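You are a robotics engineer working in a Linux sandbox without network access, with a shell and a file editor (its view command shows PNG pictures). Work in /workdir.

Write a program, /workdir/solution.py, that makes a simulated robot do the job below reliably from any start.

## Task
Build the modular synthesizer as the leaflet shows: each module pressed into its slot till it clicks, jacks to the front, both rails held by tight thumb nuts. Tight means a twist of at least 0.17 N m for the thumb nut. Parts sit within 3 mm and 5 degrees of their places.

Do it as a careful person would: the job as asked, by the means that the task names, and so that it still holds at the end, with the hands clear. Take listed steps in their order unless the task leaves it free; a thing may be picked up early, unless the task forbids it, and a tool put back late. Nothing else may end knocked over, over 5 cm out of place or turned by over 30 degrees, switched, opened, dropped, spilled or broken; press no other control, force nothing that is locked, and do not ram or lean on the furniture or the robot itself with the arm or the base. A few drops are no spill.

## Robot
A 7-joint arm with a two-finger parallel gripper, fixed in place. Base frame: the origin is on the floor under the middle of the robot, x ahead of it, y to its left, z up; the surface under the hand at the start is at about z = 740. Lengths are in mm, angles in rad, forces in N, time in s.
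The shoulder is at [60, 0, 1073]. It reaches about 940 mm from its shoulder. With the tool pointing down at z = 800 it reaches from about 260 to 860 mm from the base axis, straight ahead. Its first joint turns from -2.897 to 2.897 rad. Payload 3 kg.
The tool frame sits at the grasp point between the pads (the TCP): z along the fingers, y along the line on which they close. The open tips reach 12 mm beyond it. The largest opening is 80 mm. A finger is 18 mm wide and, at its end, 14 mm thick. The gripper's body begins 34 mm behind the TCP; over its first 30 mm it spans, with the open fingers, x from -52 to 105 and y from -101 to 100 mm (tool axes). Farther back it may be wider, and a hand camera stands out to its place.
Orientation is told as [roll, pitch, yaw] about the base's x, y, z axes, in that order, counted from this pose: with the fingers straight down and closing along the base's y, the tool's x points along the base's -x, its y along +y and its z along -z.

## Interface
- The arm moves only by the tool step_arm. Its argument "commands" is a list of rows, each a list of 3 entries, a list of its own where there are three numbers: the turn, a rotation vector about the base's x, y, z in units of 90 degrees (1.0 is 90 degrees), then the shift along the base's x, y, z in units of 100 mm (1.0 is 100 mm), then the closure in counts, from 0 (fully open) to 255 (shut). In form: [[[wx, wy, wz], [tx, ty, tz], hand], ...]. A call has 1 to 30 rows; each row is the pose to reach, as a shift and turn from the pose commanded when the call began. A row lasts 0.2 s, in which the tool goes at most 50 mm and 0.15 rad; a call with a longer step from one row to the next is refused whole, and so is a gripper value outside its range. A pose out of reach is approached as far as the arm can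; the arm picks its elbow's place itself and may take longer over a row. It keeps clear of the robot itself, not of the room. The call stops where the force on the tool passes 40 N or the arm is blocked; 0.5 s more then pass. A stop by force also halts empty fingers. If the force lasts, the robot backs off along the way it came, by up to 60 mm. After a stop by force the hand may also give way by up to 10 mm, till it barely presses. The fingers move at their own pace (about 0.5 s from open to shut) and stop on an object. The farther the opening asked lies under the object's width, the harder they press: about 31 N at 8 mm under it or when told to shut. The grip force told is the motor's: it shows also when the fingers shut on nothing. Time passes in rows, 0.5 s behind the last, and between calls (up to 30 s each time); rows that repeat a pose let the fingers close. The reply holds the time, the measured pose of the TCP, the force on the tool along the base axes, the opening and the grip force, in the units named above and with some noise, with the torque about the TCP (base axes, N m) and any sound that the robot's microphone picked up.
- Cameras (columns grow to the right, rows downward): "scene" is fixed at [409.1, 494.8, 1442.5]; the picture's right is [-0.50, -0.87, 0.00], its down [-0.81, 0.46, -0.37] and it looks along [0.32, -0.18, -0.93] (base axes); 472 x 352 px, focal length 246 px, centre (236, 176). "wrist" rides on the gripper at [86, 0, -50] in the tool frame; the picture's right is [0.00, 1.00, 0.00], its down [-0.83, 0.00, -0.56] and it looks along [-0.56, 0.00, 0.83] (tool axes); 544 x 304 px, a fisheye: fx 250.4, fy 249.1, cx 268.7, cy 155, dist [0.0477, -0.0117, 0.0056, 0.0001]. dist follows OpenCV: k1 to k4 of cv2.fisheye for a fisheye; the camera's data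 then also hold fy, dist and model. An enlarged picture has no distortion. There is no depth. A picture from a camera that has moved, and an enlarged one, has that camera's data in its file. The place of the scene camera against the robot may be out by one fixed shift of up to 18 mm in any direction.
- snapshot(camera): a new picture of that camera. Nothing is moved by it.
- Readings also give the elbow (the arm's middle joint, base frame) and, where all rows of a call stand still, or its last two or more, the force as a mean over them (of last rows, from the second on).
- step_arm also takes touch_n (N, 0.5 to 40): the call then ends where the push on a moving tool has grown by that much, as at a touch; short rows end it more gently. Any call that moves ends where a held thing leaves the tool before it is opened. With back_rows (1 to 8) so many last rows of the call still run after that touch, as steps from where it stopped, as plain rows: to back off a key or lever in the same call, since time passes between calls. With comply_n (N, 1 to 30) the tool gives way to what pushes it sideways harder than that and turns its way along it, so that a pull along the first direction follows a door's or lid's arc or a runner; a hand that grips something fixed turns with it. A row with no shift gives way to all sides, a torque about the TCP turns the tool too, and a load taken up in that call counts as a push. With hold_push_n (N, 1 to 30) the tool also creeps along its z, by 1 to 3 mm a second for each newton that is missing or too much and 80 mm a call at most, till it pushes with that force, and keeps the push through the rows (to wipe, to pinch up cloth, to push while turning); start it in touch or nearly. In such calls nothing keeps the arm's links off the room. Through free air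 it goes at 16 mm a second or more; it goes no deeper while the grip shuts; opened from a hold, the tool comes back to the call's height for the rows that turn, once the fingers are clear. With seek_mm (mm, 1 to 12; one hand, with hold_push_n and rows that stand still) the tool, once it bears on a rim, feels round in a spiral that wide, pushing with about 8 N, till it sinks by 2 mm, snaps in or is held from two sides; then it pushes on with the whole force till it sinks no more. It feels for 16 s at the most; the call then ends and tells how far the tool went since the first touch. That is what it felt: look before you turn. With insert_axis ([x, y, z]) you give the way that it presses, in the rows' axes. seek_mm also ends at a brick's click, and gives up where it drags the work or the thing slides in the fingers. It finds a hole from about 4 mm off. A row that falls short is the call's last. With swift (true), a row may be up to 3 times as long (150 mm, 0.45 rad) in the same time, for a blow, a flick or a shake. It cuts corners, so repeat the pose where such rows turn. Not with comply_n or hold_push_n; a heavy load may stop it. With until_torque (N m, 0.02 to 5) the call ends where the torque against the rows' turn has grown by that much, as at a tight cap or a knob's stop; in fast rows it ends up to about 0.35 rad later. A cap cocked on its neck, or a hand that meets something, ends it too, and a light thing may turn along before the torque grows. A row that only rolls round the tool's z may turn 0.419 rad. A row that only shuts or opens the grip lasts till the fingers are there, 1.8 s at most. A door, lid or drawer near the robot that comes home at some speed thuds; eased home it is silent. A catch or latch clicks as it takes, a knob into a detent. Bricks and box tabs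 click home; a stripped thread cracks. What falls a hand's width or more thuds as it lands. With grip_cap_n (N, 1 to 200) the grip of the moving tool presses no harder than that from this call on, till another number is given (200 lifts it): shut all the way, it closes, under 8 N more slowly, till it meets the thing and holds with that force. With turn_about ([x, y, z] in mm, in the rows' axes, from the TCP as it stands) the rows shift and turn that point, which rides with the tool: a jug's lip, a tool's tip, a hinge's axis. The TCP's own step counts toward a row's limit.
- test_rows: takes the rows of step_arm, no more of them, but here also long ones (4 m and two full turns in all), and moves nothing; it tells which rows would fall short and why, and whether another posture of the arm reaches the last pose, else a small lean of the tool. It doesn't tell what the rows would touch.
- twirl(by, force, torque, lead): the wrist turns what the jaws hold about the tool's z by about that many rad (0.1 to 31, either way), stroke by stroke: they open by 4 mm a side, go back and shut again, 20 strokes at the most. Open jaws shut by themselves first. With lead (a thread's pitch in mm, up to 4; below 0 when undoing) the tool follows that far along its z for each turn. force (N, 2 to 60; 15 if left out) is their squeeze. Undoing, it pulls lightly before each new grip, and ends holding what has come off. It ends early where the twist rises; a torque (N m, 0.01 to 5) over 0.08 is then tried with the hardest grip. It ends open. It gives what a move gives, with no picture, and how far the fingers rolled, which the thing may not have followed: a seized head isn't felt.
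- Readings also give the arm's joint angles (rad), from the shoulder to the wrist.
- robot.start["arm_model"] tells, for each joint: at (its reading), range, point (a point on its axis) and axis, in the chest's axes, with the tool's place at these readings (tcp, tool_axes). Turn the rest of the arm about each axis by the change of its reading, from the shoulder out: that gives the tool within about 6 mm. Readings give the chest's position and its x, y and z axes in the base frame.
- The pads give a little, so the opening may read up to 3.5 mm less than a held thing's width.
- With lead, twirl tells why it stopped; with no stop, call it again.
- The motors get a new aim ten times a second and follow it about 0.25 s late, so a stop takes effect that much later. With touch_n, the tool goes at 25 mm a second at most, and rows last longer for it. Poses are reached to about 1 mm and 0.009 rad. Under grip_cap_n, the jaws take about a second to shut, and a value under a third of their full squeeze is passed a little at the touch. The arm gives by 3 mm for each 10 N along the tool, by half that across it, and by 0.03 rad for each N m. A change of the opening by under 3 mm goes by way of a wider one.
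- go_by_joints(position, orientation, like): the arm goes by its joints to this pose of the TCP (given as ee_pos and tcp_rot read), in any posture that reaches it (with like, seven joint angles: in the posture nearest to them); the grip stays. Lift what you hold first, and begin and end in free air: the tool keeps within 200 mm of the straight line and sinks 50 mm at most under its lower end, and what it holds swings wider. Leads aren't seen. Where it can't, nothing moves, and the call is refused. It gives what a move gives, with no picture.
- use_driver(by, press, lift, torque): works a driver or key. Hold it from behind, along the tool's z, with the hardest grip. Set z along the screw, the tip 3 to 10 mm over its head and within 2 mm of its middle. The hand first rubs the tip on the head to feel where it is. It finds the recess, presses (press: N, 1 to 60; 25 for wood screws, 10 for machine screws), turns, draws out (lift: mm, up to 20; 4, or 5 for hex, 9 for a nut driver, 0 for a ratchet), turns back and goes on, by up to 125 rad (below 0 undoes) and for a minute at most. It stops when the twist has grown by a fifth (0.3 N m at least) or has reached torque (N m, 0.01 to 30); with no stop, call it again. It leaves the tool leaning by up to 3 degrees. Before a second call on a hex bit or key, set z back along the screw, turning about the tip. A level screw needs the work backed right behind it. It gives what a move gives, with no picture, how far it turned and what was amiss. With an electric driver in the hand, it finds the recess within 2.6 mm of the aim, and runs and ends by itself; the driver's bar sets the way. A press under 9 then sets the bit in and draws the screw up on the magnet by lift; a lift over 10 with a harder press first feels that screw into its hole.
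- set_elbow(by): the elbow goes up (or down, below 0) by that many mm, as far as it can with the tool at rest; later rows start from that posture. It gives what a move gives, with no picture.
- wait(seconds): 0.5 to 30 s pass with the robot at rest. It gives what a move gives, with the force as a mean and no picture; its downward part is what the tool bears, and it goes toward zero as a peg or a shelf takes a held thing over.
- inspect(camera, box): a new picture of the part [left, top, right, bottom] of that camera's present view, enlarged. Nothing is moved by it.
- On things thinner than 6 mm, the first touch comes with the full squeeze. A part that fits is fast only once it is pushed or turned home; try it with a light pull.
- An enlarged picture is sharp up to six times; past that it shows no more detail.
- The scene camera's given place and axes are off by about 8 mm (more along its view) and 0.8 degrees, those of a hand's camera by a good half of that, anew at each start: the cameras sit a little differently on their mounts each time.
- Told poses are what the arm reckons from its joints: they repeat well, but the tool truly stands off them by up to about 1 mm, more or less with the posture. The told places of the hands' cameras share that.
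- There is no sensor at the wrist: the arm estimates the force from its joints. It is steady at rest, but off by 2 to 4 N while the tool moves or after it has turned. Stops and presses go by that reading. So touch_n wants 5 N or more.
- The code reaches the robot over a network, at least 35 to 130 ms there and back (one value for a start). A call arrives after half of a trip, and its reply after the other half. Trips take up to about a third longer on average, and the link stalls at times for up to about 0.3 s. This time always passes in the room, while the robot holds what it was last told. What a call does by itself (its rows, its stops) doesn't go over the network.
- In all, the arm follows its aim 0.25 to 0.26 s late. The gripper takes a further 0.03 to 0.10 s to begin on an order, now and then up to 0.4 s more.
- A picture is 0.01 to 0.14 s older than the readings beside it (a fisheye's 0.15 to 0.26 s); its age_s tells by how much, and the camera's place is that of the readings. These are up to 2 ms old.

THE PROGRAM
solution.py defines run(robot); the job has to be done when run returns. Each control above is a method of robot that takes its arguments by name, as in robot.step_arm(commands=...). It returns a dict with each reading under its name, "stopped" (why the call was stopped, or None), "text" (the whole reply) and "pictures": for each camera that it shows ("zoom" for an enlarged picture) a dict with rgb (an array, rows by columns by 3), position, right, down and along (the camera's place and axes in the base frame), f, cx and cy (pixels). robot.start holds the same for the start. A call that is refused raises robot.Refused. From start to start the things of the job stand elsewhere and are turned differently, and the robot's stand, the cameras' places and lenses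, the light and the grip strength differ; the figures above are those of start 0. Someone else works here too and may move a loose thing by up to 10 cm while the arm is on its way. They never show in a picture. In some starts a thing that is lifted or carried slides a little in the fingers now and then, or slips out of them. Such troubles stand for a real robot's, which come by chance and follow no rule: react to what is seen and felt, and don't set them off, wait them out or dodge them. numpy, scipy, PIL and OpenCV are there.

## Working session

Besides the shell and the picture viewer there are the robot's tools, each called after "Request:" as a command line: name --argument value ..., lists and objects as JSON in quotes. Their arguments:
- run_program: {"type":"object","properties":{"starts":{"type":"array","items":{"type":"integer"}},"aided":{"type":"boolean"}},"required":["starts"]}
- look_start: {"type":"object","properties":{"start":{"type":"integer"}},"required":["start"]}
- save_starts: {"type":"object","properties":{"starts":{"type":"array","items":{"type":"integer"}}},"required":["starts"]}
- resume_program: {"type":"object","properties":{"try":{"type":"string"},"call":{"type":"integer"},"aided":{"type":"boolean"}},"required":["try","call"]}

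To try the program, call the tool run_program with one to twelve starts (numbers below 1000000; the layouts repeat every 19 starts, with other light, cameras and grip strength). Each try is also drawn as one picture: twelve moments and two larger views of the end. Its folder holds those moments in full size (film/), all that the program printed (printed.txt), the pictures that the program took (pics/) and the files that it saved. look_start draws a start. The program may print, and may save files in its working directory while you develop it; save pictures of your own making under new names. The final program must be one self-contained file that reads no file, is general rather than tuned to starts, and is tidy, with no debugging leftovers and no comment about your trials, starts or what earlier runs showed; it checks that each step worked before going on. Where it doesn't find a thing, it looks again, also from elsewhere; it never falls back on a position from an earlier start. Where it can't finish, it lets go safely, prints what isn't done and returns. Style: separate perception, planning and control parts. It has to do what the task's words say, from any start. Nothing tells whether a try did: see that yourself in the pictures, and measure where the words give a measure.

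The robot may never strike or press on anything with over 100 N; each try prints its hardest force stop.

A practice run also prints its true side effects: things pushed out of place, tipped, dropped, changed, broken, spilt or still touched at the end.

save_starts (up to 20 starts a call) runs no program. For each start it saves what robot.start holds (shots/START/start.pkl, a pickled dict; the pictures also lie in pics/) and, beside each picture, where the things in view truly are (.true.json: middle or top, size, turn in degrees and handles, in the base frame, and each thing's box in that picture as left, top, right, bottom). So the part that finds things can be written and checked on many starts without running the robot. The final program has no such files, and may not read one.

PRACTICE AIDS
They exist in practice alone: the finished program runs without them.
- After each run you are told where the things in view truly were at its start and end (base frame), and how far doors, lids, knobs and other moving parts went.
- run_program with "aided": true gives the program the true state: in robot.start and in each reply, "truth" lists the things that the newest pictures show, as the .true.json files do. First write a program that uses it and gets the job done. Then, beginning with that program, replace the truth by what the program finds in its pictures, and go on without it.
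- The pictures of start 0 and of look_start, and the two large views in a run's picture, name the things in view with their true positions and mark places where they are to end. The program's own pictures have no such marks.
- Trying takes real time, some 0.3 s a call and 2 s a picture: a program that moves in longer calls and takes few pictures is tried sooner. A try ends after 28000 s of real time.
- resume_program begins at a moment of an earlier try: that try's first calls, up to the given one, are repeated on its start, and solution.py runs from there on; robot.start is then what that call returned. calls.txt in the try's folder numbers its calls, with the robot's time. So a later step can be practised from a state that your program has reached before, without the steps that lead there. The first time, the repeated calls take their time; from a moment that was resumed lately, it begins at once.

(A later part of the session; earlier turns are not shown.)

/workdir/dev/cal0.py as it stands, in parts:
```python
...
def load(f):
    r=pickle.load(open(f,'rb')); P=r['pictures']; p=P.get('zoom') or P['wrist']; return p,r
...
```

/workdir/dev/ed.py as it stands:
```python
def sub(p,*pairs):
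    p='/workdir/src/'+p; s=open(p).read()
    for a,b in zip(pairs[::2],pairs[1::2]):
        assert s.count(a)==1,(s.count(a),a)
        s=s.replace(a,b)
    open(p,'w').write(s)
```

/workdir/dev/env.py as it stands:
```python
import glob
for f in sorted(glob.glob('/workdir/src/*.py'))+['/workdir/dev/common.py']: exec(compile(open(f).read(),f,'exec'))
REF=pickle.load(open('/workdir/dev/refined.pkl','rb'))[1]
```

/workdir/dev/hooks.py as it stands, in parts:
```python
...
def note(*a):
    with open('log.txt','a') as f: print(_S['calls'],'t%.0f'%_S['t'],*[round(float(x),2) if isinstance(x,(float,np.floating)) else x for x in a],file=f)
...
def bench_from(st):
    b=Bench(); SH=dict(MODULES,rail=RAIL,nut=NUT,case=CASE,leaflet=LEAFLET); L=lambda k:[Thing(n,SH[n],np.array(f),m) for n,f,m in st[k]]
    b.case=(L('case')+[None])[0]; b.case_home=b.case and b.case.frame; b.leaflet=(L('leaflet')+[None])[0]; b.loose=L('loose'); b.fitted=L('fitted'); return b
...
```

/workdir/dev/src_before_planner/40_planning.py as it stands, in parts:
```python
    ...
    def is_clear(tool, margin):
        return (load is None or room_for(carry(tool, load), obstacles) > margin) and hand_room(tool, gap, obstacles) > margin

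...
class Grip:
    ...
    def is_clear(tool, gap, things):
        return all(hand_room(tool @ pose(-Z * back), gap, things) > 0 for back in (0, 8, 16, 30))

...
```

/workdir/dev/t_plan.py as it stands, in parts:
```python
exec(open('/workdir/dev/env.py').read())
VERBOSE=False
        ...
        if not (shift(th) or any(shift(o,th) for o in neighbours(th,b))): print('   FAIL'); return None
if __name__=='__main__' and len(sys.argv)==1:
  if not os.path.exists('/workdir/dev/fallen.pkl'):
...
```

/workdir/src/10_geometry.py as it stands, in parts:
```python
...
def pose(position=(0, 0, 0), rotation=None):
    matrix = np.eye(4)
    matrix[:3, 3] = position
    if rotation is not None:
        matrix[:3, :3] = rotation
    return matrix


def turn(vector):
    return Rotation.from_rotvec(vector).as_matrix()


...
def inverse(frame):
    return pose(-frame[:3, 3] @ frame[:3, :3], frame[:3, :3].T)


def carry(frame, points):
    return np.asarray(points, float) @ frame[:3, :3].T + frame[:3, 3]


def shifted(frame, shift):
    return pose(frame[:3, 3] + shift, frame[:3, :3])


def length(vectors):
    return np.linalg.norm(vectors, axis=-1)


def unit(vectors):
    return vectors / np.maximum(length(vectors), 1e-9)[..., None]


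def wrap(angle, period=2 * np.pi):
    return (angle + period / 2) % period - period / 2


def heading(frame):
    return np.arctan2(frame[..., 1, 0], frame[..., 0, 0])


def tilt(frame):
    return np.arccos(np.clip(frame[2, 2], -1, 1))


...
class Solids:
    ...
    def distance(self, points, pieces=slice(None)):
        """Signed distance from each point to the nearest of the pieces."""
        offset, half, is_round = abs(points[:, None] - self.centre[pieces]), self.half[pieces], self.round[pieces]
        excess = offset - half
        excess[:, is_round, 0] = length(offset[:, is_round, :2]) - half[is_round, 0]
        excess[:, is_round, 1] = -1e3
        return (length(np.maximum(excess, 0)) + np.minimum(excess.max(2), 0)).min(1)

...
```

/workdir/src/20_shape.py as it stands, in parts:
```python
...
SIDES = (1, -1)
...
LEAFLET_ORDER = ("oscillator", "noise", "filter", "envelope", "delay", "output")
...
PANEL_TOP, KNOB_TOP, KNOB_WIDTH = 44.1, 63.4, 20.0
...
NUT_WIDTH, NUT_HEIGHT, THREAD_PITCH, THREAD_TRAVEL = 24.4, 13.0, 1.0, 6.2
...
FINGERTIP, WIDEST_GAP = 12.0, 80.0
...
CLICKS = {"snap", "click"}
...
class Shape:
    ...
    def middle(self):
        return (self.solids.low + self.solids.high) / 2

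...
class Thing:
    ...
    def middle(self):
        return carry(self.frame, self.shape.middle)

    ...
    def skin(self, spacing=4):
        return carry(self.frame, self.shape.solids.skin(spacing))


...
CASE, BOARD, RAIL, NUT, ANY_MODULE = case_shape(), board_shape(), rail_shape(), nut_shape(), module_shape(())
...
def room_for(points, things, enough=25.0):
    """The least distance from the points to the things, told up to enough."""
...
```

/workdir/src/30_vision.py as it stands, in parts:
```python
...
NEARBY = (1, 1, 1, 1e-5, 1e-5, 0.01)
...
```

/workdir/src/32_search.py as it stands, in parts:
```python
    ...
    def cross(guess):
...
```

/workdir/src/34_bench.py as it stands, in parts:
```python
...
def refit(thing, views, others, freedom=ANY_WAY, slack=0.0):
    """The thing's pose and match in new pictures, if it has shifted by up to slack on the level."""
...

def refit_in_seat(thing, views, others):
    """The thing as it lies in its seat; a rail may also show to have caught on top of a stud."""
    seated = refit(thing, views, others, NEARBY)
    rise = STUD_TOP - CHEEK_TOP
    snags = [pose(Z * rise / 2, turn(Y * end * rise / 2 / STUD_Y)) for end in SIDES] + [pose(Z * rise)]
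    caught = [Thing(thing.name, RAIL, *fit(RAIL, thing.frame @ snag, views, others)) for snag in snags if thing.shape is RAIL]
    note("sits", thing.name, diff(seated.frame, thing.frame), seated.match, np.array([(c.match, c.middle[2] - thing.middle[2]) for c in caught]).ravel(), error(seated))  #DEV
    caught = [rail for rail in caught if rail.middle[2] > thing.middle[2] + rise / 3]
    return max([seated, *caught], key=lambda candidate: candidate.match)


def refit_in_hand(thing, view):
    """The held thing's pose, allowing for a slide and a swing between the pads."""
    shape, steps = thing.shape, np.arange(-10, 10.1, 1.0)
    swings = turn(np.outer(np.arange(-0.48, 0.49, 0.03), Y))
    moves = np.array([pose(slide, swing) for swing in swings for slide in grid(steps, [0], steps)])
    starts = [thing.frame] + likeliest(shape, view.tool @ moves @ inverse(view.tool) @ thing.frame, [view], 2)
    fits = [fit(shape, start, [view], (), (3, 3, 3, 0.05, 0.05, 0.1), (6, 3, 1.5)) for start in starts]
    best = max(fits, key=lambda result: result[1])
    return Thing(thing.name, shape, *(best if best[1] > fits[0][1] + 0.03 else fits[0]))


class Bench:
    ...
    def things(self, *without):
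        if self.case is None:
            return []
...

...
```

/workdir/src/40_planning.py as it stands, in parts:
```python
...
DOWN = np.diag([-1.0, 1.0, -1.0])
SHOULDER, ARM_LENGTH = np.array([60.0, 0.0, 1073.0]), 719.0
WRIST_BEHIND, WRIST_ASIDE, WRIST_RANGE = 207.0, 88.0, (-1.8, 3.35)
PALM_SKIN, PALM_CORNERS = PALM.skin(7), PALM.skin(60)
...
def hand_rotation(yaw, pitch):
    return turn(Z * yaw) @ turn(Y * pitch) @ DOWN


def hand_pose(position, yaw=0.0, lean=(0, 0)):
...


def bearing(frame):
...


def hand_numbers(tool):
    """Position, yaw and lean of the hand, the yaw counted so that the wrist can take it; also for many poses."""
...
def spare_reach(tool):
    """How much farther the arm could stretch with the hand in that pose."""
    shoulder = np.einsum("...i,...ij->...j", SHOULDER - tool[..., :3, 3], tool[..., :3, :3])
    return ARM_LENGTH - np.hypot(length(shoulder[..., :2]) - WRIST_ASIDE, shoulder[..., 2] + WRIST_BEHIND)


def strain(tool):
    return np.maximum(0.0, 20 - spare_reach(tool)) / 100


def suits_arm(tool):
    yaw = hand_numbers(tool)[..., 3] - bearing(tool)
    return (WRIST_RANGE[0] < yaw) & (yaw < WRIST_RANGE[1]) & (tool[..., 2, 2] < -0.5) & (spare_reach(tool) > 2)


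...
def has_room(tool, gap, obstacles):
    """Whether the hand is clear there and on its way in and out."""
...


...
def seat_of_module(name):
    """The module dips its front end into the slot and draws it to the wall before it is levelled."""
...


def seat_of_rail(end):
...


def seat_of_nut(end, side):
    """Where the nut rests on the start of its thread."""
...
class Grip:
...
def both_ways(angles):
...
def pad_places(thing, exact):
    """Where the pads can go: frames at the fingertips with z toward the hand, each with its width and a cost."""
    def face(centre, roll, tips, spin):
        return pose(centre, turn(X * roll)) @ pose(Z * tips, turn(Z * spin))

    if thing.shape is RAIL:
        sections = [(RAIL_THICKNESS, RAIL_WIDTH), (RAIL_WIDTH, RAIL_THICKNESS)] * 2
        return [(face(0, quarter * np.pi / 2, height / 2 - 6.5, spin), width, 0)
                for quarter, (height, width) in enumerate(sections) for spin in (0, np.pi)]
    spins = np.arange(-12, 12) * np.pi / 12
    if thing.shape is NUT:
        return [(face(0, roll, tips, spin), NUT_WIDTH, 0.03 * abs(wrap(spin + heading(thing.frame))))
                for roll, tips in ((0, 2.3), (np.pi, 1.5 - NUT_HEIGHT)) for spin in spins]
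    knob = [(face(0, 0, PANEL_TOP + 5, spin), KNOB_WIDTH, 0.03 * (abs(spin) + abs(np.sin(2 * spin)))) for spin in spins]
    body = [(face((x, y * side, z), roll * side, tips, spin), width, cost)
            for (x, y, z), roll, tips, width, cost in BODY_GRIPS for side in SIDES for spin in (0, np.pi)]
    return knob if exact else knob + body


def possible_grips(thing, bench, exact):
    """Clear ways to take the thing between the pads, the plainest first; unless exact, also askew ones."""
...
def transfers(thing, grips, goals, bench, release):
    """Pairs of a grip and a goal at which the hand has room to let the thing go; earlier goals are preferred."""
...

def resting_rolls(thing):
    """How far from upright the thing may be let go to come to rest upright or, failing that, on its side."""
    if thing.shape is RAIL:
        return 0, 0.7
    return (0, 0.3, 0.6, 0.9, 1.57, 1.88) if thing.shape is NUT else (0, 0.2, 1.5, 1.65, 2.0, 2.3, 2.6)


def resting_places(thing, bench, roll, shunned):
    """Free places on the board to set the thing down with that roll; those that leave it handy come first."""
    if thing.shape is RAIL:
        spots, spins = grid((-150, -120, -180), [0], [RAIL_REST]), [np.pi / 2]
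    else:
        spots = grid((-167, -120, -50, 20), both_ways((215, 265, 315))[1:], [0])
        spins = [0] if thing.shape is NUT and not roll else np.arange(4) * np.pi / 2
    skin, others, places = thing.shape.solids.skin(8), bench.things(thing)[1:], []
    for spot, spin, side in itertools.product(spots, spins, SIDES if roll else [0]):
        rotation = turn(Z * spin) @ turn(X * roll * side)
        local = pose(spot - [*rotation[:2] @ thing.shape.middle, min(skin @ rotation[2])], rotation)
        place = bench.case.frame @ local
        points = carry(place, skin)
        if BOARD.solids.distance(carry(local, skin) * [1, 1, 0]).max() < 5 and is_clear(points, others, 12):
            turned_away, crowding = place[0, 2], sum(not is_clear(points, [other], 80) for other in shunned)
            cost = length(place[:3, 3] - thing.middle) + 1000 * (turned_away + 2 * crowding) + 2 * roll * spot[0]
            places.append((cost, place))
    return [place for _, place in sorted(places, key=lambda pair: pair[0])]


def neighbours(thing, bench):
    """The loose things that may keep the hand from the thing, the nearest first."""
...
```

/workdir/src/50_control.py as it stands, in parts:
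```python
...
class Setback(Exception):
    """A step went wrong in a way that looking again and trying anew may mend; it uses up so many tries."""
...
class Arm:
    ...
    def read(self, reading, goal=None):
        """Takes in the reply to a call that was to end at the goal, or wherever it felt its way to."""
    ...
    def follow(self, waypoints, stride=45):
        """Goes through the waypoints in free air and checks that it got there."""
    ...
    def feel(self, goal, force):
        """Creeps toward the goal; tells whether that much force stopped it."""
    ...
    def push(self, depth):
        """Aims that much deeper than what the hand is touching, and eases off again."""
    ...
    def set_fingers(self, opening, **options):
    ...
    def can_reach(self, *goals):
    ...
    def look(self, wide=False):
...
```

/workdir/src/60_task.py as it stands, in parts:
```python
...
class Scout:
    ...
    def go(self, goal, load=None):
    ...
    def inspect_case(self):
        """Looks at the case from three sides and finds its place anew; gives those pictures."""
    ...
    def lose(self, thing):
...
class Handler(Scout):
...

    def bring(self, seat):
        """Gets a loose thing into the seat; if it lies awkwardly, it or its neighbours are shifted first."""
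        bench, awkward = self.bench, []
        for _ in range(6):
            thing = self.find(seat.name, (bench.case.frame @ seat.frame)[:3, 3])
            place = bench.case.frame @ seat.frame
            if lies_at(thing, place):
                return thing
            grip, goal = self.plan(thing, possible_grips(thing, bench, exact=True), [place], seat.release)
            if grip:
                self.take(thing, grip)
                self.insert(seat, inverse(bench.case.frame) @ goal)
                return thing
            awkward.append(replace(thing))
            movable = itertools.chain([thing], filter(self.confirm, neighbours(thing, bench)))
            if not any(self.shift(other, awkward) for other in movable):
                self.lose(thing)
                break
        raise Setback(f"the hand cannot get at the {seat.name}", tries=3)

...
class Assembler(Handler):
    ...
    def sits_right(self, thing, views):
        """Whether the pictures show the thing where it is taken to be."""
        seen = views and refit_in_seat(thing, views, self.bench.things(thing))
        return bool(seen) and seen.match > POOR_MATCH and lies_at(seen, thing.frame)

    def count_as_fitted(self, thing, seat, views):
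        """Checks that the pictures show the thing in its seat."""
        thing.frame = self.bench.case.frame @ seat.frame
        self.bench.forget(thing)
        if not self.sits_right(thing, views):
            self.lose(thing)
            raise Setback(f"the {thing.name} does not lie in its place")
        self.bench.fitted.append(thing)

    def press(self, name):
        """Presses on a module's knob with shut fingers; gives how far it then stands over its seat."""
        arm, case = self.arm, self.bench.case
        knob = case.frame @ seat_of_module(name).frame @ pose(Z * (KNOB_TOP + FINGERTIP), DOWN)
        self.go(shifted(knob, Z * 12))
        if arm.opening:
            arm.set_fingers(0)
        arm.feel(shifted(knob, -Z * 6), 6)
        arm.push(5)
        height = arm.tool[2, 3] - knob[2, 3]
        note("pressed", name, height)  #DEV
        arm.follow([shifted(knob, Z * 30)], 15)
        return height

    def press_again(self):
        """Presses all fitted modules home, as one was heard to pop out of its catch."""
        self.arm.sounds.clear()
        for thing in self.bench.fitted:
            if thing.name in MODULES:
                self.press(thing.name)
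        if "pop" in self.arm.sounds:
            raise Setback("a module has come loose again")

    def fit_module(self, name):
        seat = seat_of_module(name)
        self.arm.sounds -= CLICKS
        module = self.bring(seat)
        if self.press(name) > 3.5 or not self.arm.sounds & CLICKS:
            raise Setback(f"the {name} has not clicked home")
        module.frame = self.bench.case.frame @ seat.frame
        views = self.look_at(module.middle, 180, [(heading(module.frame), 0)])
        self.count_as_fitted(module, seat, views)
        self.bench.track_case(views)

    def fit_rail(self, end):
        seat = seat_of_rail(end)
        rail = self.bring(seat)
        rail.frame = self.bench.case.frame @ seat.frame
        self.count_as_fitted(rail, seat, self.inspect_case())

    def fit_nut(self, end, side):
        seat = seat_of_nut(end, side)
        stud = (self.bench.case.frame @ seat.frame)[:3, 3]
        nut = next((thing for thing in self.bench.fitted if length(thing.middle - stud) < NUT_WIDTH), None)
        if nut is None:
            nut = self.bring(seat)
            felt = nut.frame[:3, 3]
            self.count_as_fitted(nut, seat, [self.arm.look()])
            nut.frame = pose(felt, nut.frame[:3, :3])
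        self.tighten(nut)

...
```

```bash
cd /workdir && cat > /tmp/e.py <<'E'
exec(open('/workdir/dev/ed.py').read())
s=open('/workdir/src/34_bench.py').read()
a=s.index('def refit_in_seat'); b=s.index('def refit_in_hand')
open('/workdir/src/34_bench.py','w').write(s[:a]+s[b:])
sub('60_task.py',
'refit_in_seat(thing, views, self.bench.things(thing))','refit(thing, views, self.bench.things(thing), NEARBY)',
'''    def count_as_fitted(self, thing, seat, views):
        """Checks that the pictures show the thing in its seat."""
        thing.frame = self.bench.case.frame @ seat.frame
''','''    def count_as_fitted(self, thing, views):
        """Checks that the pictures show the thing in its seat."""
''',
'''    def press(self, name):
        """Presses on a module's knob with shut fingers; gives how far it then stands over its seat."""
        arm, case = self.arm, self.bench.case
        knob = case.frame @ seat_of_module(name).frame @ pose(Z * (KNOB_TOP + FINGERTIP), DOWN)
        self.go(shifted(knob, Z * 12))
        if arm.opening:
            arm.set_fingers(0)
        arm.feel(shifted(knob, -Z * 6), 6)
        arm.push(5)
        height = arm.tool[2, 3] - knob[2, 3]
        note("pressed", name, height)  #DEV
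        arm.follow([shifted(knob, Z * 30)], 15)
        return height
''','''    def press(self, thing):
        """Presses on top of a thing in its seat with shut fingers; tells whether it is felt to be all the way down."""
        arm = self.arm
        top = hand_pose(thing.frame[:3, 3] + Z * (thing.shape.solids.high[2] + FINGERTIP), heading(self.bench.case.frame))
        self.go(shifted(top, Z * 20))
        if arm.opening:
            arm.set_fingers(0)
        touched = arm.feel(shifted(top, -Z * 8), 6)
        arm.push(5 * touched)
        height = arm.tool[2, 3] - top[2, 3]
        note("pressed", thing.name, height, touched)  #DEV
        arm.follow([shifted(top, Z * 30)], 15)
        return abs(height) < 3.5
''',
'self.press(thing.name)','self.press(thing)',
'''        if self.press(name) > 3.5 or not self.arm.sounds & CLICKS:
            raise Setback(f"the {name} has not clicked home")
        module.frame = self.bench.case.frame @ seat.frame
''','''        module.frame = self.bench.case.frame @ seat.frame
        if not self.press(module) or not self.arm.sounds & CLICKS:
            raise Setback(f"the {name} has not clicked home")
''',
'self.count_as_fitted(module, seat, views)','self.count_as_fitted(module, views)',
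'''        self.count_as_fitted(rail, seat, self.inspect_case())
''','''        if not self.press(rail):
            self.lose(rail)
            raise Setback("the rail has not gone down its studs")
        self.count_as_fitted(rail, self.inspect_case())
''',
'''            felt = nut.frame[:3, 3]
            self.count_as_fitted(nut, seat, [self.arm.look()])
''','''            felt, nut.frame = nut.frame[:3, 3], self.bench.case.frame @ seat.frame
            self.count_as_fitted(nut, [self.arm.look()])
''',
'''    def bring(self, seat):''','''    def slide(self, rail):
        """Pushes a rail along itself so that its end sticks out of a tight spot, if the hand can get at it."""
        arm = self.arm
        for start, stop in itertools.islice(pushes(rail, self.bench), 20):
            if arm.can_reach(start @ pose(-Z * 30), start, stop):
                arm.set_fingers(0)
                self.go(start @ pose(-Z * 30))
                self.lose(rail)
                if not arm.feel(start, 9):
                    arm.feel(stop, 9)
                    arm.follow([start], 12)
                arm.follow([start @ pose(-Z * 30)], 12)
                return True
        return False

    def bring(self, seat):''',
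'''            if not any(self.shift(other, awkward) for other in movable):
''','''            if not (any(self.shift(other, awkward) for other in movable) or thing.shape is RAIL and self.slide(thing)):
''')
sub('40_planning.py',
'''SHOULDER, ARM_LENGTH = np.array([60.0, 0.0, 1073.0]), 719.0
''','''SHOULDER, UPPER_ARM, FOREARM, FOREARM_KINK = np.array([60.0, 0.0, 1073.0]), 326.5, 392.5, 0.21
''',
'return ARM_LENGTH - np.hypot','return UPPER_ARM + FOREARM - np.hypot',
'''def strain(tool):
    return np.maximum(0.0, 20 - spare_reach(tool)) / 100
''','''def wrist_bend(tool):
    """How far the hand is bent down from the forearm, with the elbow up; the wrist hardly bends the other way."""
    wrist = tool[..., :3, 3] - WRIST_BEHIND * tool[..., :3, 2] - SHOULDER
    outward = np.arctan2((tool[..., :3, 2] * unit(wrist * [1, 1, 0])).sum(-1), -tool[..., 2, 2])
    out, up = length(wrist[..., :2]) - WRIST_ASIDE * np.cos(outward), wrist[..., 2] - WRIST_ASIDE * np.sin(outward)
    span = np.hypot(out, up)
    crook = np.arccos(np.clip((span ** 2 + FOREARM ** 2 - UPPER_ARM ** 2) / (2 * span * FOREARM), -1, 1))
    return np.arctan2(out, -up) - crook - FOREARM_KINK - outward


def strain(tool):
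    return np.maximum(0.0, 20 - spare_reach(tool)) / 100 + np.maximum(0.0, -wrist_bend(tool))
''',
'''    return (WRIST_RANGE[0] < yaw) & (yaw < WRIST_RANGE[1]) & (tool[..., 2, 2] < -0.5) & (spare_reach(tool) > 2)
''','''    return ((WRIST_RANGE[0] < yaw) & (yaw < WRIST_RANGE[1]) & (tool[..., 2, 2] < -0.5)
            & (spare_reach(tool) > 2) & (wrist_bend(tool) > -0.3))
''',
'''        return [(face(0, quarter * np.pi / 2, height / 2 - 6.5, spin), width, 0)
                for quarter, (height, width) in enumerate(sections) for spin in (0, np.pi)]
''','''        return [(face(X * along, quarter * np.pi / 2, height / 2 - 6.5, spin), width, abs(along) / 400)
                for quarter, (height, width) in enumerate(sections) for spin in (0, np.pi)
                for along in both_ways([] if exact else [39, 78, 116, 131])]
''',
'''def resting_rolls(thing):
    """How far from upright the thing may be let go to come to rest upright or, failing that, on its side."""
    if thing.shape is RAIL:
        return 0, 0.7
    return (0, 0.3, 0.6, 0.9, 1.57, 1.88) if thing.shape is NUT else (0, 0.2, 1.5, 1.65, 2.0, 2.3, 2.6)
''','''def pushes(rail, bench):
    """Clear strokes of the shut fingers against one of the rail's ends, each as its first and last pose."""
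    leans, spins = both_ways((0.3, 0.6)), heading(rail.frame) + np.arange(4) * np.pi / 2
    for lean, aside, spin, end in itertools.product(leans, both_ways((4, 8)), spins, SIDES):
        outward = unit(end * rail.frame[:3, 0] * [1, 1, 0])
        tips = carry(rail.frame, end * X * RAIL.solids.high[0]) + 22 * outward + aside * np.cross(Z, outward)
        start = pose(tips + Z * (9 * abs(lean) - 2), hand_rotation(spin, lean)) @ pose(-Z * FINGERTIP)
        stroke = [shifted(start, -outward * travel) for travel in (0, 14, 28, 42)]
        if all(suits_arm(tool) and has_room(tool, 0, bench.things(rail)) for tool in stroke):
            yield stroke[0], stroke[-1]


def resting_rolls(thing):
    """How far from upright the thing may be let go to come to rest upright or, failing that, on its side."""
    if thing.shape is RAIL:
        return 0, 0.7
    upright, lying = ((0, 0.3, 0.6, 0.9), (1.57, 1.88)) if thing.shape is NUT else ((0, 0.2), (1.5, 1.65, 2.0, 2.3, 2.6))
    return upright + lying if tilt(thing.frame) > 0.3 else upright
''',
'''            turned_away, crowding = place[0, 2], sum(not is_clear(points, [other], 80) for other in shunned)
            cost = length(place[:3, 3] - thing.middle) + 1000 * (turned_away + 2 * crowding) + 2 * roll * spot[0]
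            places.append((cost, place))
''','''            crowding = sum(not is_clear(points, [other], 80) for other in shunned)
            unhandy = roll > 1 and not is_handy(replace(thing, frame=place), others)
            places.append((length(place[:3, 3] - thing.middle) + 1000 * crowding + 2000 * unhandy, place))
''',
'''def resting_places(''','''def is_handy(thing, obstacles):
    """Whether the hand can come aslant at the top of a thing that lies on its side."""
    top = carry(thing.frame, Z * thing.shape.solids.high[2]) * [1, 1, 0] + Z * thing.middle[2]
    facing = unit(thing.frame[:3, 2] * [1, 1, 0])
    tool = pose(top, hand_rotation(np.arctan2(facing[1], facing[0]), 0.7))
    return suits_arm(tool) and has_room(tool, NUT_WIDTH + 6, obstacles)


def resting_places(''')
E
python3 /tmp/e.py && cat > dev/t_plan2.py <<'E'
exec(open('/workdir/dev/env.py').read())
VERBOSE=False
def plan(thing,grips,goals,b,rel=0): return next(transfers(thing,grips,goals,b,rel),(None,None))
def chain(b,th,seat,out):
    awk=[]
    for k in range(6):
        g,goal=plan(th,possible_grips(th,b,True),[b.case.frame@seat.frame],b,seat.release)
        if g: out.append(f'exact {hand_numbers(g.tool)[3:]}'); return k
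        awk.append(replace(th))
        def shift(th):
            grips=list(possible_grips(th,b,False))
            for roll in resting_rolls(th):
                g,goal=plan(th,grips,resting_places(th,b,roll,awk),b)
                if g:
                    out.append(f'shift {th.name} {len(grips)} w{g.width} {hand_numbers(g.tool)[3:]} -> {hand_numbers(goal@g.hold)[3:]} roll {roll} {carry(inverse(b.case.frame),goal[:3,3])} {goal[:2,2]}')
                    to=0 if roll<1 else (1.571 if th.shape is NUT else 1.507 if roll<1.7 else 2.007)
                    if roll:
                        ax=unit(np.cross(Z,goal[:3,2])); R=turn(ax*(to-tilt(goal)))@goal[:3,:3]
                        goal=pose(goal[:3,3],R); goal[2,3]=b.floor-min(th.shape.solids.skin(4)@R[2])+8*(th.shape is RAIL)
                    th.frame=goal; return True
            out.append(f'no shift {th.name} {len(grips)}')
        if not (shift(th) or any(shift(o) for o in neighbours(th,b))):
            p=next(pushes(th,b),None) if th.shape is RAIL else None
            if p is None: return None
            out.append(f'push {hand_numbers(p[0])}'); th.frame=shifted(th.frame,unit(p[1][:3,3]-p[0][:3,3])*30)
if __name__=='__main__':
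  rng=np.random.default_rng(int(sys.argv[1])); runs=sorted(glob.glob('/workdir/runs/02[45]*'))
  for it in range(int(sys.argv[2])):
    R=runs[rng.integers(len(runs))]; fs=sorted(glob.glob(R+'/v*.pkl')); st=pickle.load(open(fs[rng.integers(8,len(fs))],'rb'))['state']; b=bench_from(st)
    if not b.loose: continue
    nf=len(b.fitted); name=(LEAFLET_ORDER+('rail',)*2+('nut',)*4)[nf]
    seat=seat_of_module(name) if nf<6 else seat_of_rail(1 if nf==6 else -1) if nf<8 else seat_of_nut(*[(1,1),(-1,1),(1,-1),(-1,-1)][nf-8])
    th=next((t for t in b.loose if t.name==name),None)
    if th is None: continue
    for _ in range(200):
        if name=='rail': roll=rng.choice([0,1.571]); Rm=turn(Z*(np.pi/2+rng.normal()*.02))@turn(X*roll); p=[rng.uniform(-110,60),rng.normal()*3,0]
        else:
            roll=rng.choice([1.571,np.pi]) if name=='nut' else rng.choice([1.507,1.507,2.007])*rng.choice([1,-1])
            Rm=turn(Z*(rng.uniform(-3.14,3.14) if rng.random()<.5 else rng.normal()*.2))@turn(X*roll); p=[rng.uniform(-150,70),rng.uniform(-330,330),0]
        p[2]=-min(th.shape.solids.skin(4)@Rm[2]); th.frame=b.case.frame@pose(p,Rm)
        if name=='rail':
            th.frame[2,3]+=90
            while room_for(th.skin(2),b.things(th))>.3: th.frame[2,3]-=.3
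            break
        if room_for(th.skin(),b.things(th)[1:])>0: break
    head=f'{R[-6:]} case {b.case.frame[:2,3].round()} {name} {carry(inverse(b.case.frame),th.middle).round()} tilt {tilt(th.frame):.2f} {th.frame[:2,2]}'
    out=[]; t0=time.time(); k=chain(b,th,seat,out); print(head,'->',k,'%.0fs'%(time.time()-t0),flush=True)
    if k is None or k>3: print('    '+'\n    '.join(out))
E
(timeout 550 python3 dev/t_plan2.py 1 45 > /tmp/p1.txt 2>&1 & timeout 550 python3 dev/t_plan2.py 2 45 > /tmp/p2.txt 2>&1; wait); cat /tmp/p1.txt /tmp/p2.txt | cut -c1-170
```

```text
tart99 case [683. 161.] rail [51.  3. 61.] tilt 1.57 [1.   0.01] -> 1 4s
tart98 case [632. 261.] rail [18.  2. 61.] tilt 1.57 [1. 0.] -> 1 3s
tart99 case [682. 160.] nut [ -66. -191.   12.] tilt 1.57 [-0.75  0.66] -> 2 4s
art104 case [682. 161.] rail [-62.   4.  77.] tilt 0.00 [0. 0.] -> 0 0s
art101 case [638. 210.] nut [ -89. -224.    6.] tilt 3.14 [-0. -0.] -> 2 31s
art106 case [682. 211.] rail [46.  2. 67.] tilt 1.57 [1.   0.04] -> 1 4s
art108 case [632. 161.] rail [-1. -4. 80.] tilt 1.57 [1.   0.01] -> 1 7s
art106 case [683. 211.] nut [-38. 161.  12.] tilt 1.57 [-0.02 -1.  ] -> 2 5s
art105 case [683. 162.] nut [  25. -210.   12.] tilt 1.57 [-0.16 -0.99] -> 1 3s
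art107 case [632. 209.] rail [36. -0. 63.] tilt 0.00 [0. 0.] -> 0 0s
art104 case [682. 161.] rail [-0. -3. 80.] tilt 1.57 [1. 0.] -> 1 10s
art104 case [682. 161.] rail [27. -5. 63.] tilt 0.00 [0. 0.] -> 1 4s
art100 case [682. -88.] rail [-10.   1.  76.] tilt 0.00 [0. 0.] -> 0 0s
tart97 case [732. 160.] output [-161.  201.   22.] tilt 2.01 [-0.79 -0.44] -> 2 16s
art109 case [632. 260.] rail [-56.   1.  77.] tilt 0.00 [0. 0.] -> 0 0s
art108 case [632. 161.] filter [-40. 280.  18.] tilt 1.51 [ 0.04 -1.  ] -> 2 13s
art109 case [632. 260.] delay [-47. 230.  18.] tilt 1.51 [-0.96 -0.26] -> 1 6s
art102 case [681. 159.] nut [ -88. -279.   12.] tilt 1.57 [0.98 0.2 ] -> 1 2s
art106 case [683. 213.] nut [ -24. -225.    6.] tilt 3.14 [ 0. -0.] -> 2 30s
tart98 case [631. 261.] nut [   7. -154.   12.] tilt 1.57 [-0.06 -1.  ] -> 1 1s
tart98 case [632. 261.] noise [-127. -254.   22.] tilt 2.01 [0.59 0.69] -> None 30s
    shift noise 112 w56.5 [ 2.43  0.07 -0.06] -> [ 1.58  0.   -0.6 ] roll 1.5 [-198.62  265.     16.26] [1.   0.01]
    shift noise 322 w44.1 [ 1.58  0.   -0.06] -> [ 1.58  0.   -0.07] roll 1.5 [-198.62  265.     16.26] [1.   0.01]
    shift noise 322 w44.1 [ 1.58  0.   -0.06] -> [ 1.58  0.   -0.07] roll 1.5 [-198.62 -215.     16.26] [1.   0.01]
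    shift noise 318 w44.1 [-1.56  0.   -0.06] -> [-1.56  0.   -0.07] roll 1.5 [-198.62 -215.     16.26] [1.   0.01]
    shift noise 318 w44.1 [-1.56  0.   -0.06] -> [-1.56  0.   -0.07] roll 1.5 [-198.62 -215.     16.26] [1.   0.01]
    shift noise 318 w44.1 [-1.56  0.   -0.06] -> [-1.56  0.   -0.07] roll 1.5 [-198.62 -215.     16.26] [1.   0.01]
art103 case [732. -40.] envelope [-94. 225.  22.] tilt 2.01 [-0.59 -0.69] -> 2 11s
art100 case [682. -88.] nut [-130.   87.    6.] tilt 3.14 [-0. -0.] -> 2 7s
art106 case [682. 210.] filter [-167. -221.   18.] tilt 1.51 [-1.   -0.03] -> 1 3s
tart98 case [631. 261.] nut [  34. -293.    6.] tilt 3.14 [ 0. -0.] -> 2 40s
art106 case [682. 211.] nut [-93. -73.  12.] tilt 1.57 [ 0.29 -0.96] -> None 4s
    no shift nut 0
tart98 case [632. 261.] rail [14. -1. 75.] tilt 0.00 [0. 0.] -> 0 0s
art104 case [683. 160.] filter [-156. -250.   18.] tilt 1.51 [-0.94  0.35] -> 1 5s
tart97 case [733. 160.] nut [-102. -270.   12.] tilt 1.57 [ 0.14 -0.99] -> 1 2s
art108 case [633. 161.] rail [-32.   0.  60.] tilt 0.00 [0. 0.] -> 0 0s
tart97 case [733. 160.] nut [-116.   72.   12.] tilt 1.57 [-0.88  0.47] -> None 3s
    no shift nut 0
art102 case [682. 160.] noise [-144. -261.   22.] tilt 2.01 [ 0.13 -0.9 ] -> None 33s
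    shift noise 330 w63.4 [ 0.1   0.3  -0.11] -> [ 1.56  0.15 -0.22] roll 1.5 [-198.62  215.     16.26] [ 1. -0.]
    shift noise 266 w44.1 [ 1.57 -0.   -0.06] -> [ 1.57 -0.   -0.07] roll 1.5 [-198.62  215.     16.26] [ 1. -0.]
    shift noise 266 w44.1 [ 1.57 -0.   -0.06] -> [ 1.57 -0.   -0.07] roll 1.5 [-198.62 -215.     16.26] [ 1. -0.]
    shift noise 443 w44.1 [ 1.57 -0.   -0.06] -> [ 1.57 -0.   -0.07] roll 1.5 [-198.62 -215.     16.26] [ 1. -0.]
    shift noise 443 w44.1 [ 1.57 -0.   -0.06] -> [ 1.57 -0.   -0.07] roll 1.5 [-198.62  215.     16.26] [ 1. -0.]
    shift noise 266 w44.1 [ 1.57 -0.   -0.06] -> [ 1.57 -0.   -0.07] roll 1.5 [-198.62  215.     16.26] [ 1. -0.]
art109 case [632. 260.] rail [-61.   1.  81.] tilt 1.57 [ 1.   -0.03] -> 1 3s
art104 case [682. 161.] rail [-74.   1.  81.] tilt 1.57 [1.   0.01] -> 1 6s
tart98 case [632. 260.] nut [ -3. 266.   6.] tilt 3.14 [-0. -0.] -> 2 35s
art100 case [683. -88.] nut [-94.  80.   6.] tilt 3.14 [ 0. -0.] -> None 4s
    no shift nut 0
art100 case [682. -89.] output [ -96. -230.   18.] tilt 1.51 [-0.3   0.95] -> 1 6s
art100 case [683. -88.] nut [-48. 210.   6.] tilt 3.14 [-0. -0.] -> 2 32s
art101 case [631. 211.] output [-34. 290.  22.] tilt 2.01 [-0.87 -0.26] -> 2 11s
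art105 case [683. 162.] nut [ 12. 252.   6.] tilt 3.14 [0. 0.] -> 2 28s
art104 case [683. 160.] filter [-155. -250.   18.] tilt 1.51 [-0.78 -0.63] -> 1 2s
art105 case [682. 160.] oscillator [-162.  205.   18.] tilt 1.51 [-0.43  0.9 ] -> 1 5s
art109 case [632. 260.] filter [ -26. -256.   18.] tilt 1.51 [0.33 0.94] -> 2 13s
tart97 case [732. 161.] nut [-129.  290.    6.] tilt 3.14 [ 0. -0.] -> 2 27s
tart99 case [682. 160.] nut [  21. -192.   12.] tilt 1.57 [ 0.95 -0.31] -> None 3s
    no shift nut 0
art109 case [632. 260.] nut [-126.   52.   12.] tilt 1.57 [ 0.03 -1.  ] -> None 2s
    no shift nut 0
art106 case [682. 210.] envelope [-87. 211.  22.] tilt 2.01 [0.02 0.91] -> 2 11s
art107 case [632. 210.] nut [ -26. -207.   12.] tilt 1.57 [-1.    0.01] -> None 3s
    no shift nut 0
tart97 case [732. 160.] output [-135.  243.   18.] tilt 1.51 [-0.29  0.95] -> 1 4s
art110 case [682. 110.] nut [-41. 189.   6.] tilt 3.14 [-0. -0.] -> 2 12s
tart99 case [682. 160.] nut [-19. 310.  12.] tilt 1.57 [ 0.08 -1.  ] -> 1 1s
art105 case [682. 162.] nut [-108.  322.    6.] tilt 3.14 [-0. -0.] -> 2 31s
art105 case [682. 161.] nut [-98. 261.   6.] tilt 3.14 [ 0. -0.] -> 2 26s
art105 case [682. 162.] nut [ 55. 228.   6.] tilt 3.14 [-0. -0.] -> 2 7s
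```

```bash
cd /workdir && cat > /tmp/b.py <<'E'
exec(open('/workdir/dev/env.py').read())
VERBOSE=False
fs=sorted(glob.glob('runs/024_start102/v*.pkl'))
for f in fs:
    st=pickle.load(open(f,'rb'))['state']
    if len(st['fitted'])==1: break
b=bench_from(st); th=[t for t in b.loose if t.name=='noise'][0]
for t in b.loose: print(t.name,carry(inverse(b.case.frame),t.middle))
for side in (1,-1):
  th.frame=b.case.frame@pose((-198.6,215,16.26),turn(Z*side*np.pi/2)@turn(X*1.507*side)); print(th.frame[:3,2])
  gs=[g for g in possible_grips(th,b,False) if g.width==20]
  print(len(gs),[hand_numbers(g.tool)[3:] for g in gs[:5]])
  for roll in (0,.2):
    pl=resting_places(th,b,roll,[]); print(roll,[(carry(inverse(b.case.frame),p[:3,3]).round(),round(heading(p),1)) for p in pl])
    print(next(transfers(th,gs,pl,b,0),None))
E
python3 /tmp/b.py
```

```text
filter [-51.22 266.13  31.35]
noise [-51.02 331.31  31.12]
envelope [-51.04 200.83  30.7 ]
nut [ 63.45 200.84   5.86]
nut [ 47.82 277.95   5.85]
output [ -52.26 -198.72   31.2 ]
delay [ -52.64 -328.83   31.  ]
nut [  62.08 -268.71    5.83]
nut [  66.11 -218.81    5.86]
rail [-174.09    1.1    11.78]
rail [-125.91    0.94   11.63]
[1.   0.   0.06]
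34 [array([ 0.  , -0.  ,  0.31]), array([ 0.  , -0.  ,  0.31]), array([ 0.  , -0.  ,  0.11]), array([0.04, 0.11, 0.11]), array([-0.01,  0.15,  0.11])]
0 [(array([-167.,  215.,    0.]), np.float64(1.6)), (array([-167.,  215.,    0.]), np.float64(-1.6)), (array([-167.,  265.,    0.]), np.float64(1.6)), (array([-167.,  265.,    0.]), np.float64(-1.6)), (array([-167.,  315.,    0.]), np.float64(1.6)), (array([-167.,  315.,    0.]), np.float64(-1.6)), (array([-167., -215.,    0.]), np.float64(1.6)), (array([-167., -215.,    0.]), np.float64(-1.6)), (array([-167., -265.,    0.]), np.float64(1.6)), (array([-167., -265.,    0.]), np.float64(-1.6)), (array([-120., -265.,    0.]), np.float64(0.0)), (array([-120., -265.,    0.]), np.float64(-3.1)), (array([ -50., -265.,    0.]), np.float64(0.0)), (array([ -50., -265.,    0.]), np.float64(-3.1)), (array([-167., -315.,    0.]), np.float64(1.6)), (array([-167., -315.,    0.]), np.float64(-1.6))]
None
0.2 [(array([-161.,  215.,    3.]), np.float64(1.6)), (array([-161.,  215.,    3.]), np.float64(-1.6)), (array([-173.,  215.,    3.]), np.float64(1.6)), (array([-173.,  215.,    3.]), np.float64(-1.6)), (array([-161.,  265.,    3.]), np.float64(1.6)), (array([-161.,  265.,    3.]), np.float64(-1.6)), (array([-173.,  265.,    3.]), np.float64(1.6)), (array([-173.,  265.,    3.]), np.float64(-1.6)), (array([-161.,  315.,    3.]), np.float64(1.6)), (array([-161.,  315.,    3.]), np.float64(-1.6)), (array([-173.,  315.,    3.]), np.float64(1.6)), (array([-173.,  315.,    3.]), np.float64(-1.6)), (array([-161., -215.,    3.]), np.float64(1.6)), (array([-161., -215.,    3.]), np.float64(-1.6)), (array([-173., -215.,    3.]), np.float64(1.6)), (array([-173., -215.,    3.]), np.float64(-1.6)), (array([-120., -259.,    3.]), np.float64(0.0)), (array([-120.,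 -259.,    3.]), np.float64(-3.1)), (array([-161., -265.,    3.]), np.float64(1.6)), (array([-161., -265.,    3.]), np.float64(-1.6)), (array([-173., -265.,    3.]), np.float64(1.6)), (array([-173., -265.,    3.]), np.float64(-1.6)), (array([ -50., -259.,    3.]), np.float64(0.0)), (array([ -50., -259.,    3.]), np.float64(-3.1)), (array([-120., -271.,    3.]), np.float64(0.0)), (array([-120., -271.,    3.]), np.float64(-3.1)), (array([ -50., -271.,    3.]), np.float64(0.0)), (array([ -50., -271.,    3.]), np.float64(-3.1)), (array([-161., -315.,    3.]), np.float64(1.6)), (array([-161., -315.,    3.]), np.float64(-1.6)), (array([-173., -315.,    3.]), np.float64(1.6)), (array([-173., -315.,    3.]), np.float64(-1.6))]
None
[1.   0.   0.06]
36 [array([ 0.  , -0.  ,  0.31]), array([ 0.  , -0.  ,  0.31]), array([ 0.  , -0.  ,  0.11]), array([-0.04, -0.11,  0.11]), array([-0.01,  0.15,  0.11])]
0 [(array([-167.,  215.,    0.]), np.float64(1.6)), (array([-167.,  215.,    0.]), np.float64(-1.6)), (array([-167.,  265.,    0.]), np.float64(1.6)), (array([-167.,  265.,    0.]), np.float64(-1.6)), (array([-167.,  315.,    0.]), np.float64(1.6)), (array([-167.,  315.,    0.]), np.float64(-1.6)), (array([-167., -215.,    0.]), np.float64(1.6)), (array([-167., -215.,    0.]), np.float64(-1.6)), (array([-167., -265.,    0.]), np.float64(1.6)), (array([-167., -265.,    0.]), np.float64(-1.6)), (array([-120., -265.,    0.]), np.float64(0.0)), (array([-120., -265.,    0.]), np.float64(-3.1)), (array([ -50., -265.,    0.]), np.float64(0.0)), (array([ -50., -265.,    0.]), np.float64(-3.1)), (array([-167., -315.,    0.]), np.float64(1.6)), (array([-167., -315.,    0.]), np.float64(-1.6))]
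None
0.2 [(array([-161.,  215.,    3.]), np.float64(1.6)), (array([-161.,  215.,    3.]), np.float64(-1.6)), (array([-173.,  215.,    3.]), np.float64(1.6)), (array([-173.,  215.,    3.]), np.float64(-1.6)), (array([-161.,  265.,    3.]), np.float64(1.6)), (array([-161.,  265.,    3.]), np.float64(-1.6)), (array([-173.,  265.,    3.]), np.float64(1.6)), (array([-173.,  265.,    3.]), np.float64(-1.6)), (array([-161.,  315.,    3.]), np.float64(1.6)), (array([-161.,  315.,    3.]), np.float64(-1.6)), (array([-173.,  315.,    3.]), np.float64(1.6)), (array([-173.,  315.,    3.]), np.float64(-1.6)), (array([-161., -215.,    3.]), np.float64(1.6)), (array([-161., -215.,    3.]), np.float64(-1.6)), (array([-173., -215.,    3.]), np.float64(1.6)), (array([-173., -215.,    3.]), np.float64(-1.6)), (array([-120., -259.,    3.]), np.float64(0.0)), (array([-120., -259.,    3.]), np.float64(-3.1)), (array([-161., -265.,    3.]), np.float64(1.6)), (array([-161., -265.,    3.]), np.float64(-1.6)), (array([-173., -265.,    3.]), np.float64(1.6)), (array([-173., -265.,    3.]), np.float64(-1.6)), (array([ -50., -259.,    3.]), np.float64(0.0)), (array([ -50., -259.,    3.]), np.float64(-3.1)), (array([-120., -271.,    3.]), np.float64(0.0)), (array([-120., -271.,    3.]), np.float64(-3.1)), (array([ -50., -271.,    3.]), np.float64(0.0)), (array([ -50., -271.,    3.]), np.float64(-3.1)), (array([-161., -315.,    3.]), np.float64(1.6)), (array([-161., -315.,    3.]), np.float64(-1.6)), (array([-173., -315.,    3.]), np.float64(1.6)), (array([-173., -315.,    3.]), np.float64(-1.6))]
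None
```

```bash
cd /workdir && cat >> /tmp/b.py <<'E'
print('-----')
for p in resting_places(th,b,1.5,[]):
    t=replace(th,frame=p); oth=b.things(th)[1:]
    top = carry(t.frame, Z * t.shape.solids.high[2]) * [1, 1, 0] + Z * t.middle[2]
    facing = unit(t.frame[:3, 2] * [1, 1, 0])
    tool = pose(top, hand_rotation(np.arctan2(facing[1], facing[0]), 0.7))
    print(carry(inverse(b.case.frame),t.middle).round(),facing.round(),is_handy(t,oth),suits_arm(tool),round(spare_reach(tool)),round(wrist_bend(tool),2),round(hand_numbers(tool)[3]-bearing(tool),2),has_room(tool,30,oth))
E
python3 /tmp/b.py | sed -n '/-----/,$p' | uniq
```

```text
-----
[-167.  265.   19.] [-1. -0.  0.] True True 257 -0.23 2.42 True
[-167.  315.   19.] [-1. -0.  0.] True True 219 -0.11 2.37 True
[-167.  265.   19.] [1. 0. 0.] False True 36 1.55 -0.66 False
[-167.  315.   19.] [1. 0. 0.] False True 8 1.7 -0.71 False
[-167. -215.   19.] [1. 0. 0.] False True 158 1.3 0.1 False
[-120. -265.   19.] [ 0. -1.  0.] False True 218 0.81 -1.33 False
[ -50. -265.   19.] [ 0. -1.  0.] False True 158 0.9 -1.35 False
[-167. -265.   19.] [-1. -0.  0.] False False 413 -0.94 3.36 True
[-167. -265.   19.] [1. 0. 0.] False True 151 1.31 0.19 False
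[-120. -265.   19.] [-0.  1.  0.] False True 281 0.35 1.7 False
[ -50. -265.   19.] [-0.  1.  0.] False True 214 0.47 1.69 False
[-167. -315.   19.] [-1. -0.  0.] False False 402 -0.85 3.46 True
[-167. -315.   19.] [1. 0. 0.] False True 142 1.32 0.28 False
```

```bash
cd /workdir && cat > /tmp/e.py <<'E'
exec(open('/workdir/dev/ed.py').read())
sub('40_planning.py',
'both_ways((215, 265, 315))[1:]','both_ways((200, 230, 265, 300, 335))[1:]',
'''        if BOARD.solids.distance(carry(local, skin) * [1, 1, 0]).max() < 5 and is_clear(points, others, 12):
''','''        is_free = BOARD.solids.distance(carry(local, skin) * [1, 1, 0]).max() < 5 and is_clear(points, others, 12)
        if is_free and (roll < 1 or is_handy(replace(thing, frame=place), others)):
''',
'''            unhandy = roll > 1 and not is_handy(replace(thing, frame=place), others)
''','',
' + 2000 * unhandy','',
'''        return [(face(0, roll, tips, spin), NUT_WIDTH, 0.03 * abs(wrap(spin + heading(thing.frame))))
                for roll, tips in ((0, 2.3), (np.pi, 1.5 - NUT_HEIGHT)) for spin in spins]
''','''        knurl = [(face(0, roll, tips, spin), NUT_WIDTH, 0.03 * abs(wrap(spin + heading(thing.frame))))
                 for roll, tips in ((0, 2.3), (np.pi, 1.5 - NUT_HEIGHT)) for spin in spins]
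        ends = [(way @ face(Z * NUT_HEIGHT / 2, np.pi / 2, -8, spin), NUT_HEIGHT, 1)
                for way in symmetries(NUT) for spin in (0, np.pi)]
        return knurl if exact else knurl + ends
''')
E
python3 /tmp/e.py; (timeout 570 python3 dev/t_plan2.py 1 45 > /tmp/p1.txt 2>&1 & timeout 570 python3 dev/t_plan2.py 2 45 > /tmp/p2.txt 2>&1; wait); cat /tmp/p1.txt /tmp/p2.txt | cut -c1-170
```

```text
tart99 case [683. 161.] rail [51.  3. 61.] tilt 1.57 [1.   0.01] -> 1 4s
tart98 case [632. 261.] rail [18.  2. 61.] tilt 1.57 [1. 0.] -> 1 3s
tart99 case [682. 160.] nut [ -66. -191.   12.] tilt 1.57 [-0.75  0.66] -> 1 20s
art104 case [682. 161.] rail [-62.   4.  77.] tilt 0.00 [0. 0.] -> 0 0s
art101 case [638. 210.] nut [ -89. -224.    6.] tilt 3.14 [-0. -0.] -> 2 50s
art106 case [682. 211.] rail [46.  2. 67.] tilt 1.57 [1.   0.04] -> 1 9s
art108 case [632. 161.] rail [-1. -4. 80.] tilt 1.57 [1.   0.01] -> 1 9s
art106 case [683. 211.] nut [-38. 161.  12.] tilt 1.57 [-0.02 -1.  ] -> 2 21s
art105 case [683. 162.] nut [  25. -210.   12.] tilt 1.57 [-0.16 -0.99] -> 1 9s
art107 case [632. 209.] rail [36. -0. 63.] tilt 0.00 [0. 0.] -> 0 0s
art104 case [682. 161.] rail [-0. -3. 80.] tilt 1.57 [1. 0.] -> 1 12s
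art104 case [682. 161.] rail [27. -5. 63.] tilt 0.00 [0. 0.] -> 1 2s
art100 case [682. -88.] rail [-10.   1.  76.] tilt 0.00 [0. 0.] -> 0 0s
tart97 case [732. 160.] output [-161.  201.   22.] tilt 2.01 [-0.79 -0.44] -> 2 14s
art109 case [632. 260.] rail [-56.   1.  77.] tilt 0.00 [0. 0.] -> 0 0s
art108 case [632. 161.] filter [-40. 280.  18.] tilt 1.51 [ 0.04 -1.  ] -> 2 9s
art109 case [632. 260.] delay [-47. 230.  18.] tilt 1.51 [-0.96 -0.26] -> 1 5s
art102 case [681. 159.] nut [ -88. -279.   12.] tilt 1.57 [0.98 0.2 ] -> 1 22s
art106 case [683. 213.] nut [ -24. -225.    6.] tilt 3.14 [ 0. -0.] -> 2 54s
tart98 case [631. 261.] nut [   7. -154.   12.] tilt 1.57 [-0.06 -1.  ] -> 1 6s
tart98 case [632. 261.] noise [-127. -254.   22.] tilt 2.01 [0.59 0.69] -> 2 13s
art103 case [732. -40.] envelope [-94. 225.  22.] tilt 2.01 [-0.59 -0.69] -> 2 17s
art100 case [682. -88.] nut [-130.   87.    6.] tilt 3.14 [-0. -0.] -> 2 26s
art106 case [682. 210.] filter [-167. -221.   18.] tilt 1.51 [-1.   -0.03] -> 1 4s
tart98 case [631. 261.] nut [  34. -293.    6.] tilt 3.14 [ 0. -0.] -> 2 89s
art106 case [682. 211.] nut [-93. -73.  12.] tilt 1.57 [ 0.29 -0.96] -> 2 21s
tart98 case [632. 261.] rail [14. -1. 75.] tilt 0.00 [0. 0.] -> 0 0s
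art104 case [683. 160.] filter [-156. -250.   18.] tilt 1.51 [-0.94  0.35] -> 1 6s
tart97 case [733. 160.] nut [-102. -270.   12.] tilt 1.57 [ 0.14 -0.99] -> 1 12s
art108 case [633. 161.] rail [-32.   0.  60.] tilt 0.00 [0. 0.] -> 0 0s
tart97 case [733. 160.] nut [-116.   72.   12.] tilt 1.57 [-0.88  0.47] -> 1 8s
art102 case [682. 160.] noise [-144. -261.   22.] tilt 2.01 [ 0.13 -0.9 ] -> 2 8s
art109 case [632. 260.] rail [-61.   1.  81.] tilt 1.57 [ 1.   -0.03] -> 1 7s
art104 case [682. 161.] rail [-74.   1.  81.] tilt 1.57 [1.   0.01] -> 1 10s
tart98 case [632. 260.] nut [ -3. 266.   6.] tilt 3.14 [-0. -0.] -> 2 50s
art100 case [683. -88.] nut [-94.  80.   6.] tilt 3.14 [ 0. -0.] -> None 4s
    no shift nut 0
art100 case [682. -89.] output [ -96. -230.   18.] tilt 1.51 [-0.3   0.95] -> 1 4s
art100 case [683. -88.] nut [-48. 210.   6.] tilt 3.14 [-0. -0.] -> 2 38s
art101 case [631. 211.] output [-34. 290.  22.] tilt 2.01 [-0.87 -0.26] -> 2 8s
art105 case [683. 162.] nut [ 12. 252.   6.] tilt 3.14 [0. 0.] -> 2 51s
art104 case [683. 160.] filter [-155. -250.   18.] tilt 1.51 [-0.78 -0.63] -> 1 5s
art105 case [682. 160.] oscillator [-162.  205.   18.] tilt 1.51 [-0.43  0.9 ] -> 1 9s
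art109 case [632. 260.] filter [ -26. -256.   18.] tilt 1.51 [0.33 0.94] -> 2 14s
tart97 case [732. 161.] nut [-129.  290.    6.] tilt 3.14 [ 0. -0.] -> 2 80s
tart99 case [682. 160.] nut [  21. -192.   12.] tilt 1.57 [ 0.95 -0.31] -> 1 26s
art109 case [632. 260.] nut [-126.   52.   12.] tilt 1.57 [ 0.03 -1.  ] -> 1 44s
art106 case [682. 210.] envelope [-87. 211.  22.] tilt 2.01 [0.02 0.91] -> 2 14s
art107 case [632. 210.] nut [ -26. -207.   12.] tilt 1.57 [-1.    0.01] -> 1 27s
tart97 case [732. 160.] output [-135.  243.   18.] tilt 1.51 [-0.29  0.95] -> 1 3s
art110 case [682. 110.] nut [-41. 189.   6.] tilt 3.14 [-0. -0.] -> 2 16s
tart99 case [682. 160.] nut [-19. 310.  12.] tilt 1.57 [ 0.08 -1.  ] -> 1 8s
art105 case [682. 162.] nut [-108.  322.    6.] tilt 3.14 [-0. -0.] -> 2 38s
art105 case [682. 161.] nut [-98. 261.   6.] tilt 3.14 [ 0. -0.] -> 2 36s
art105 case [682. 162.] nut [ 55. 228.   6.] tilt 3.14 [-0. -0.] -> 2 12s
```

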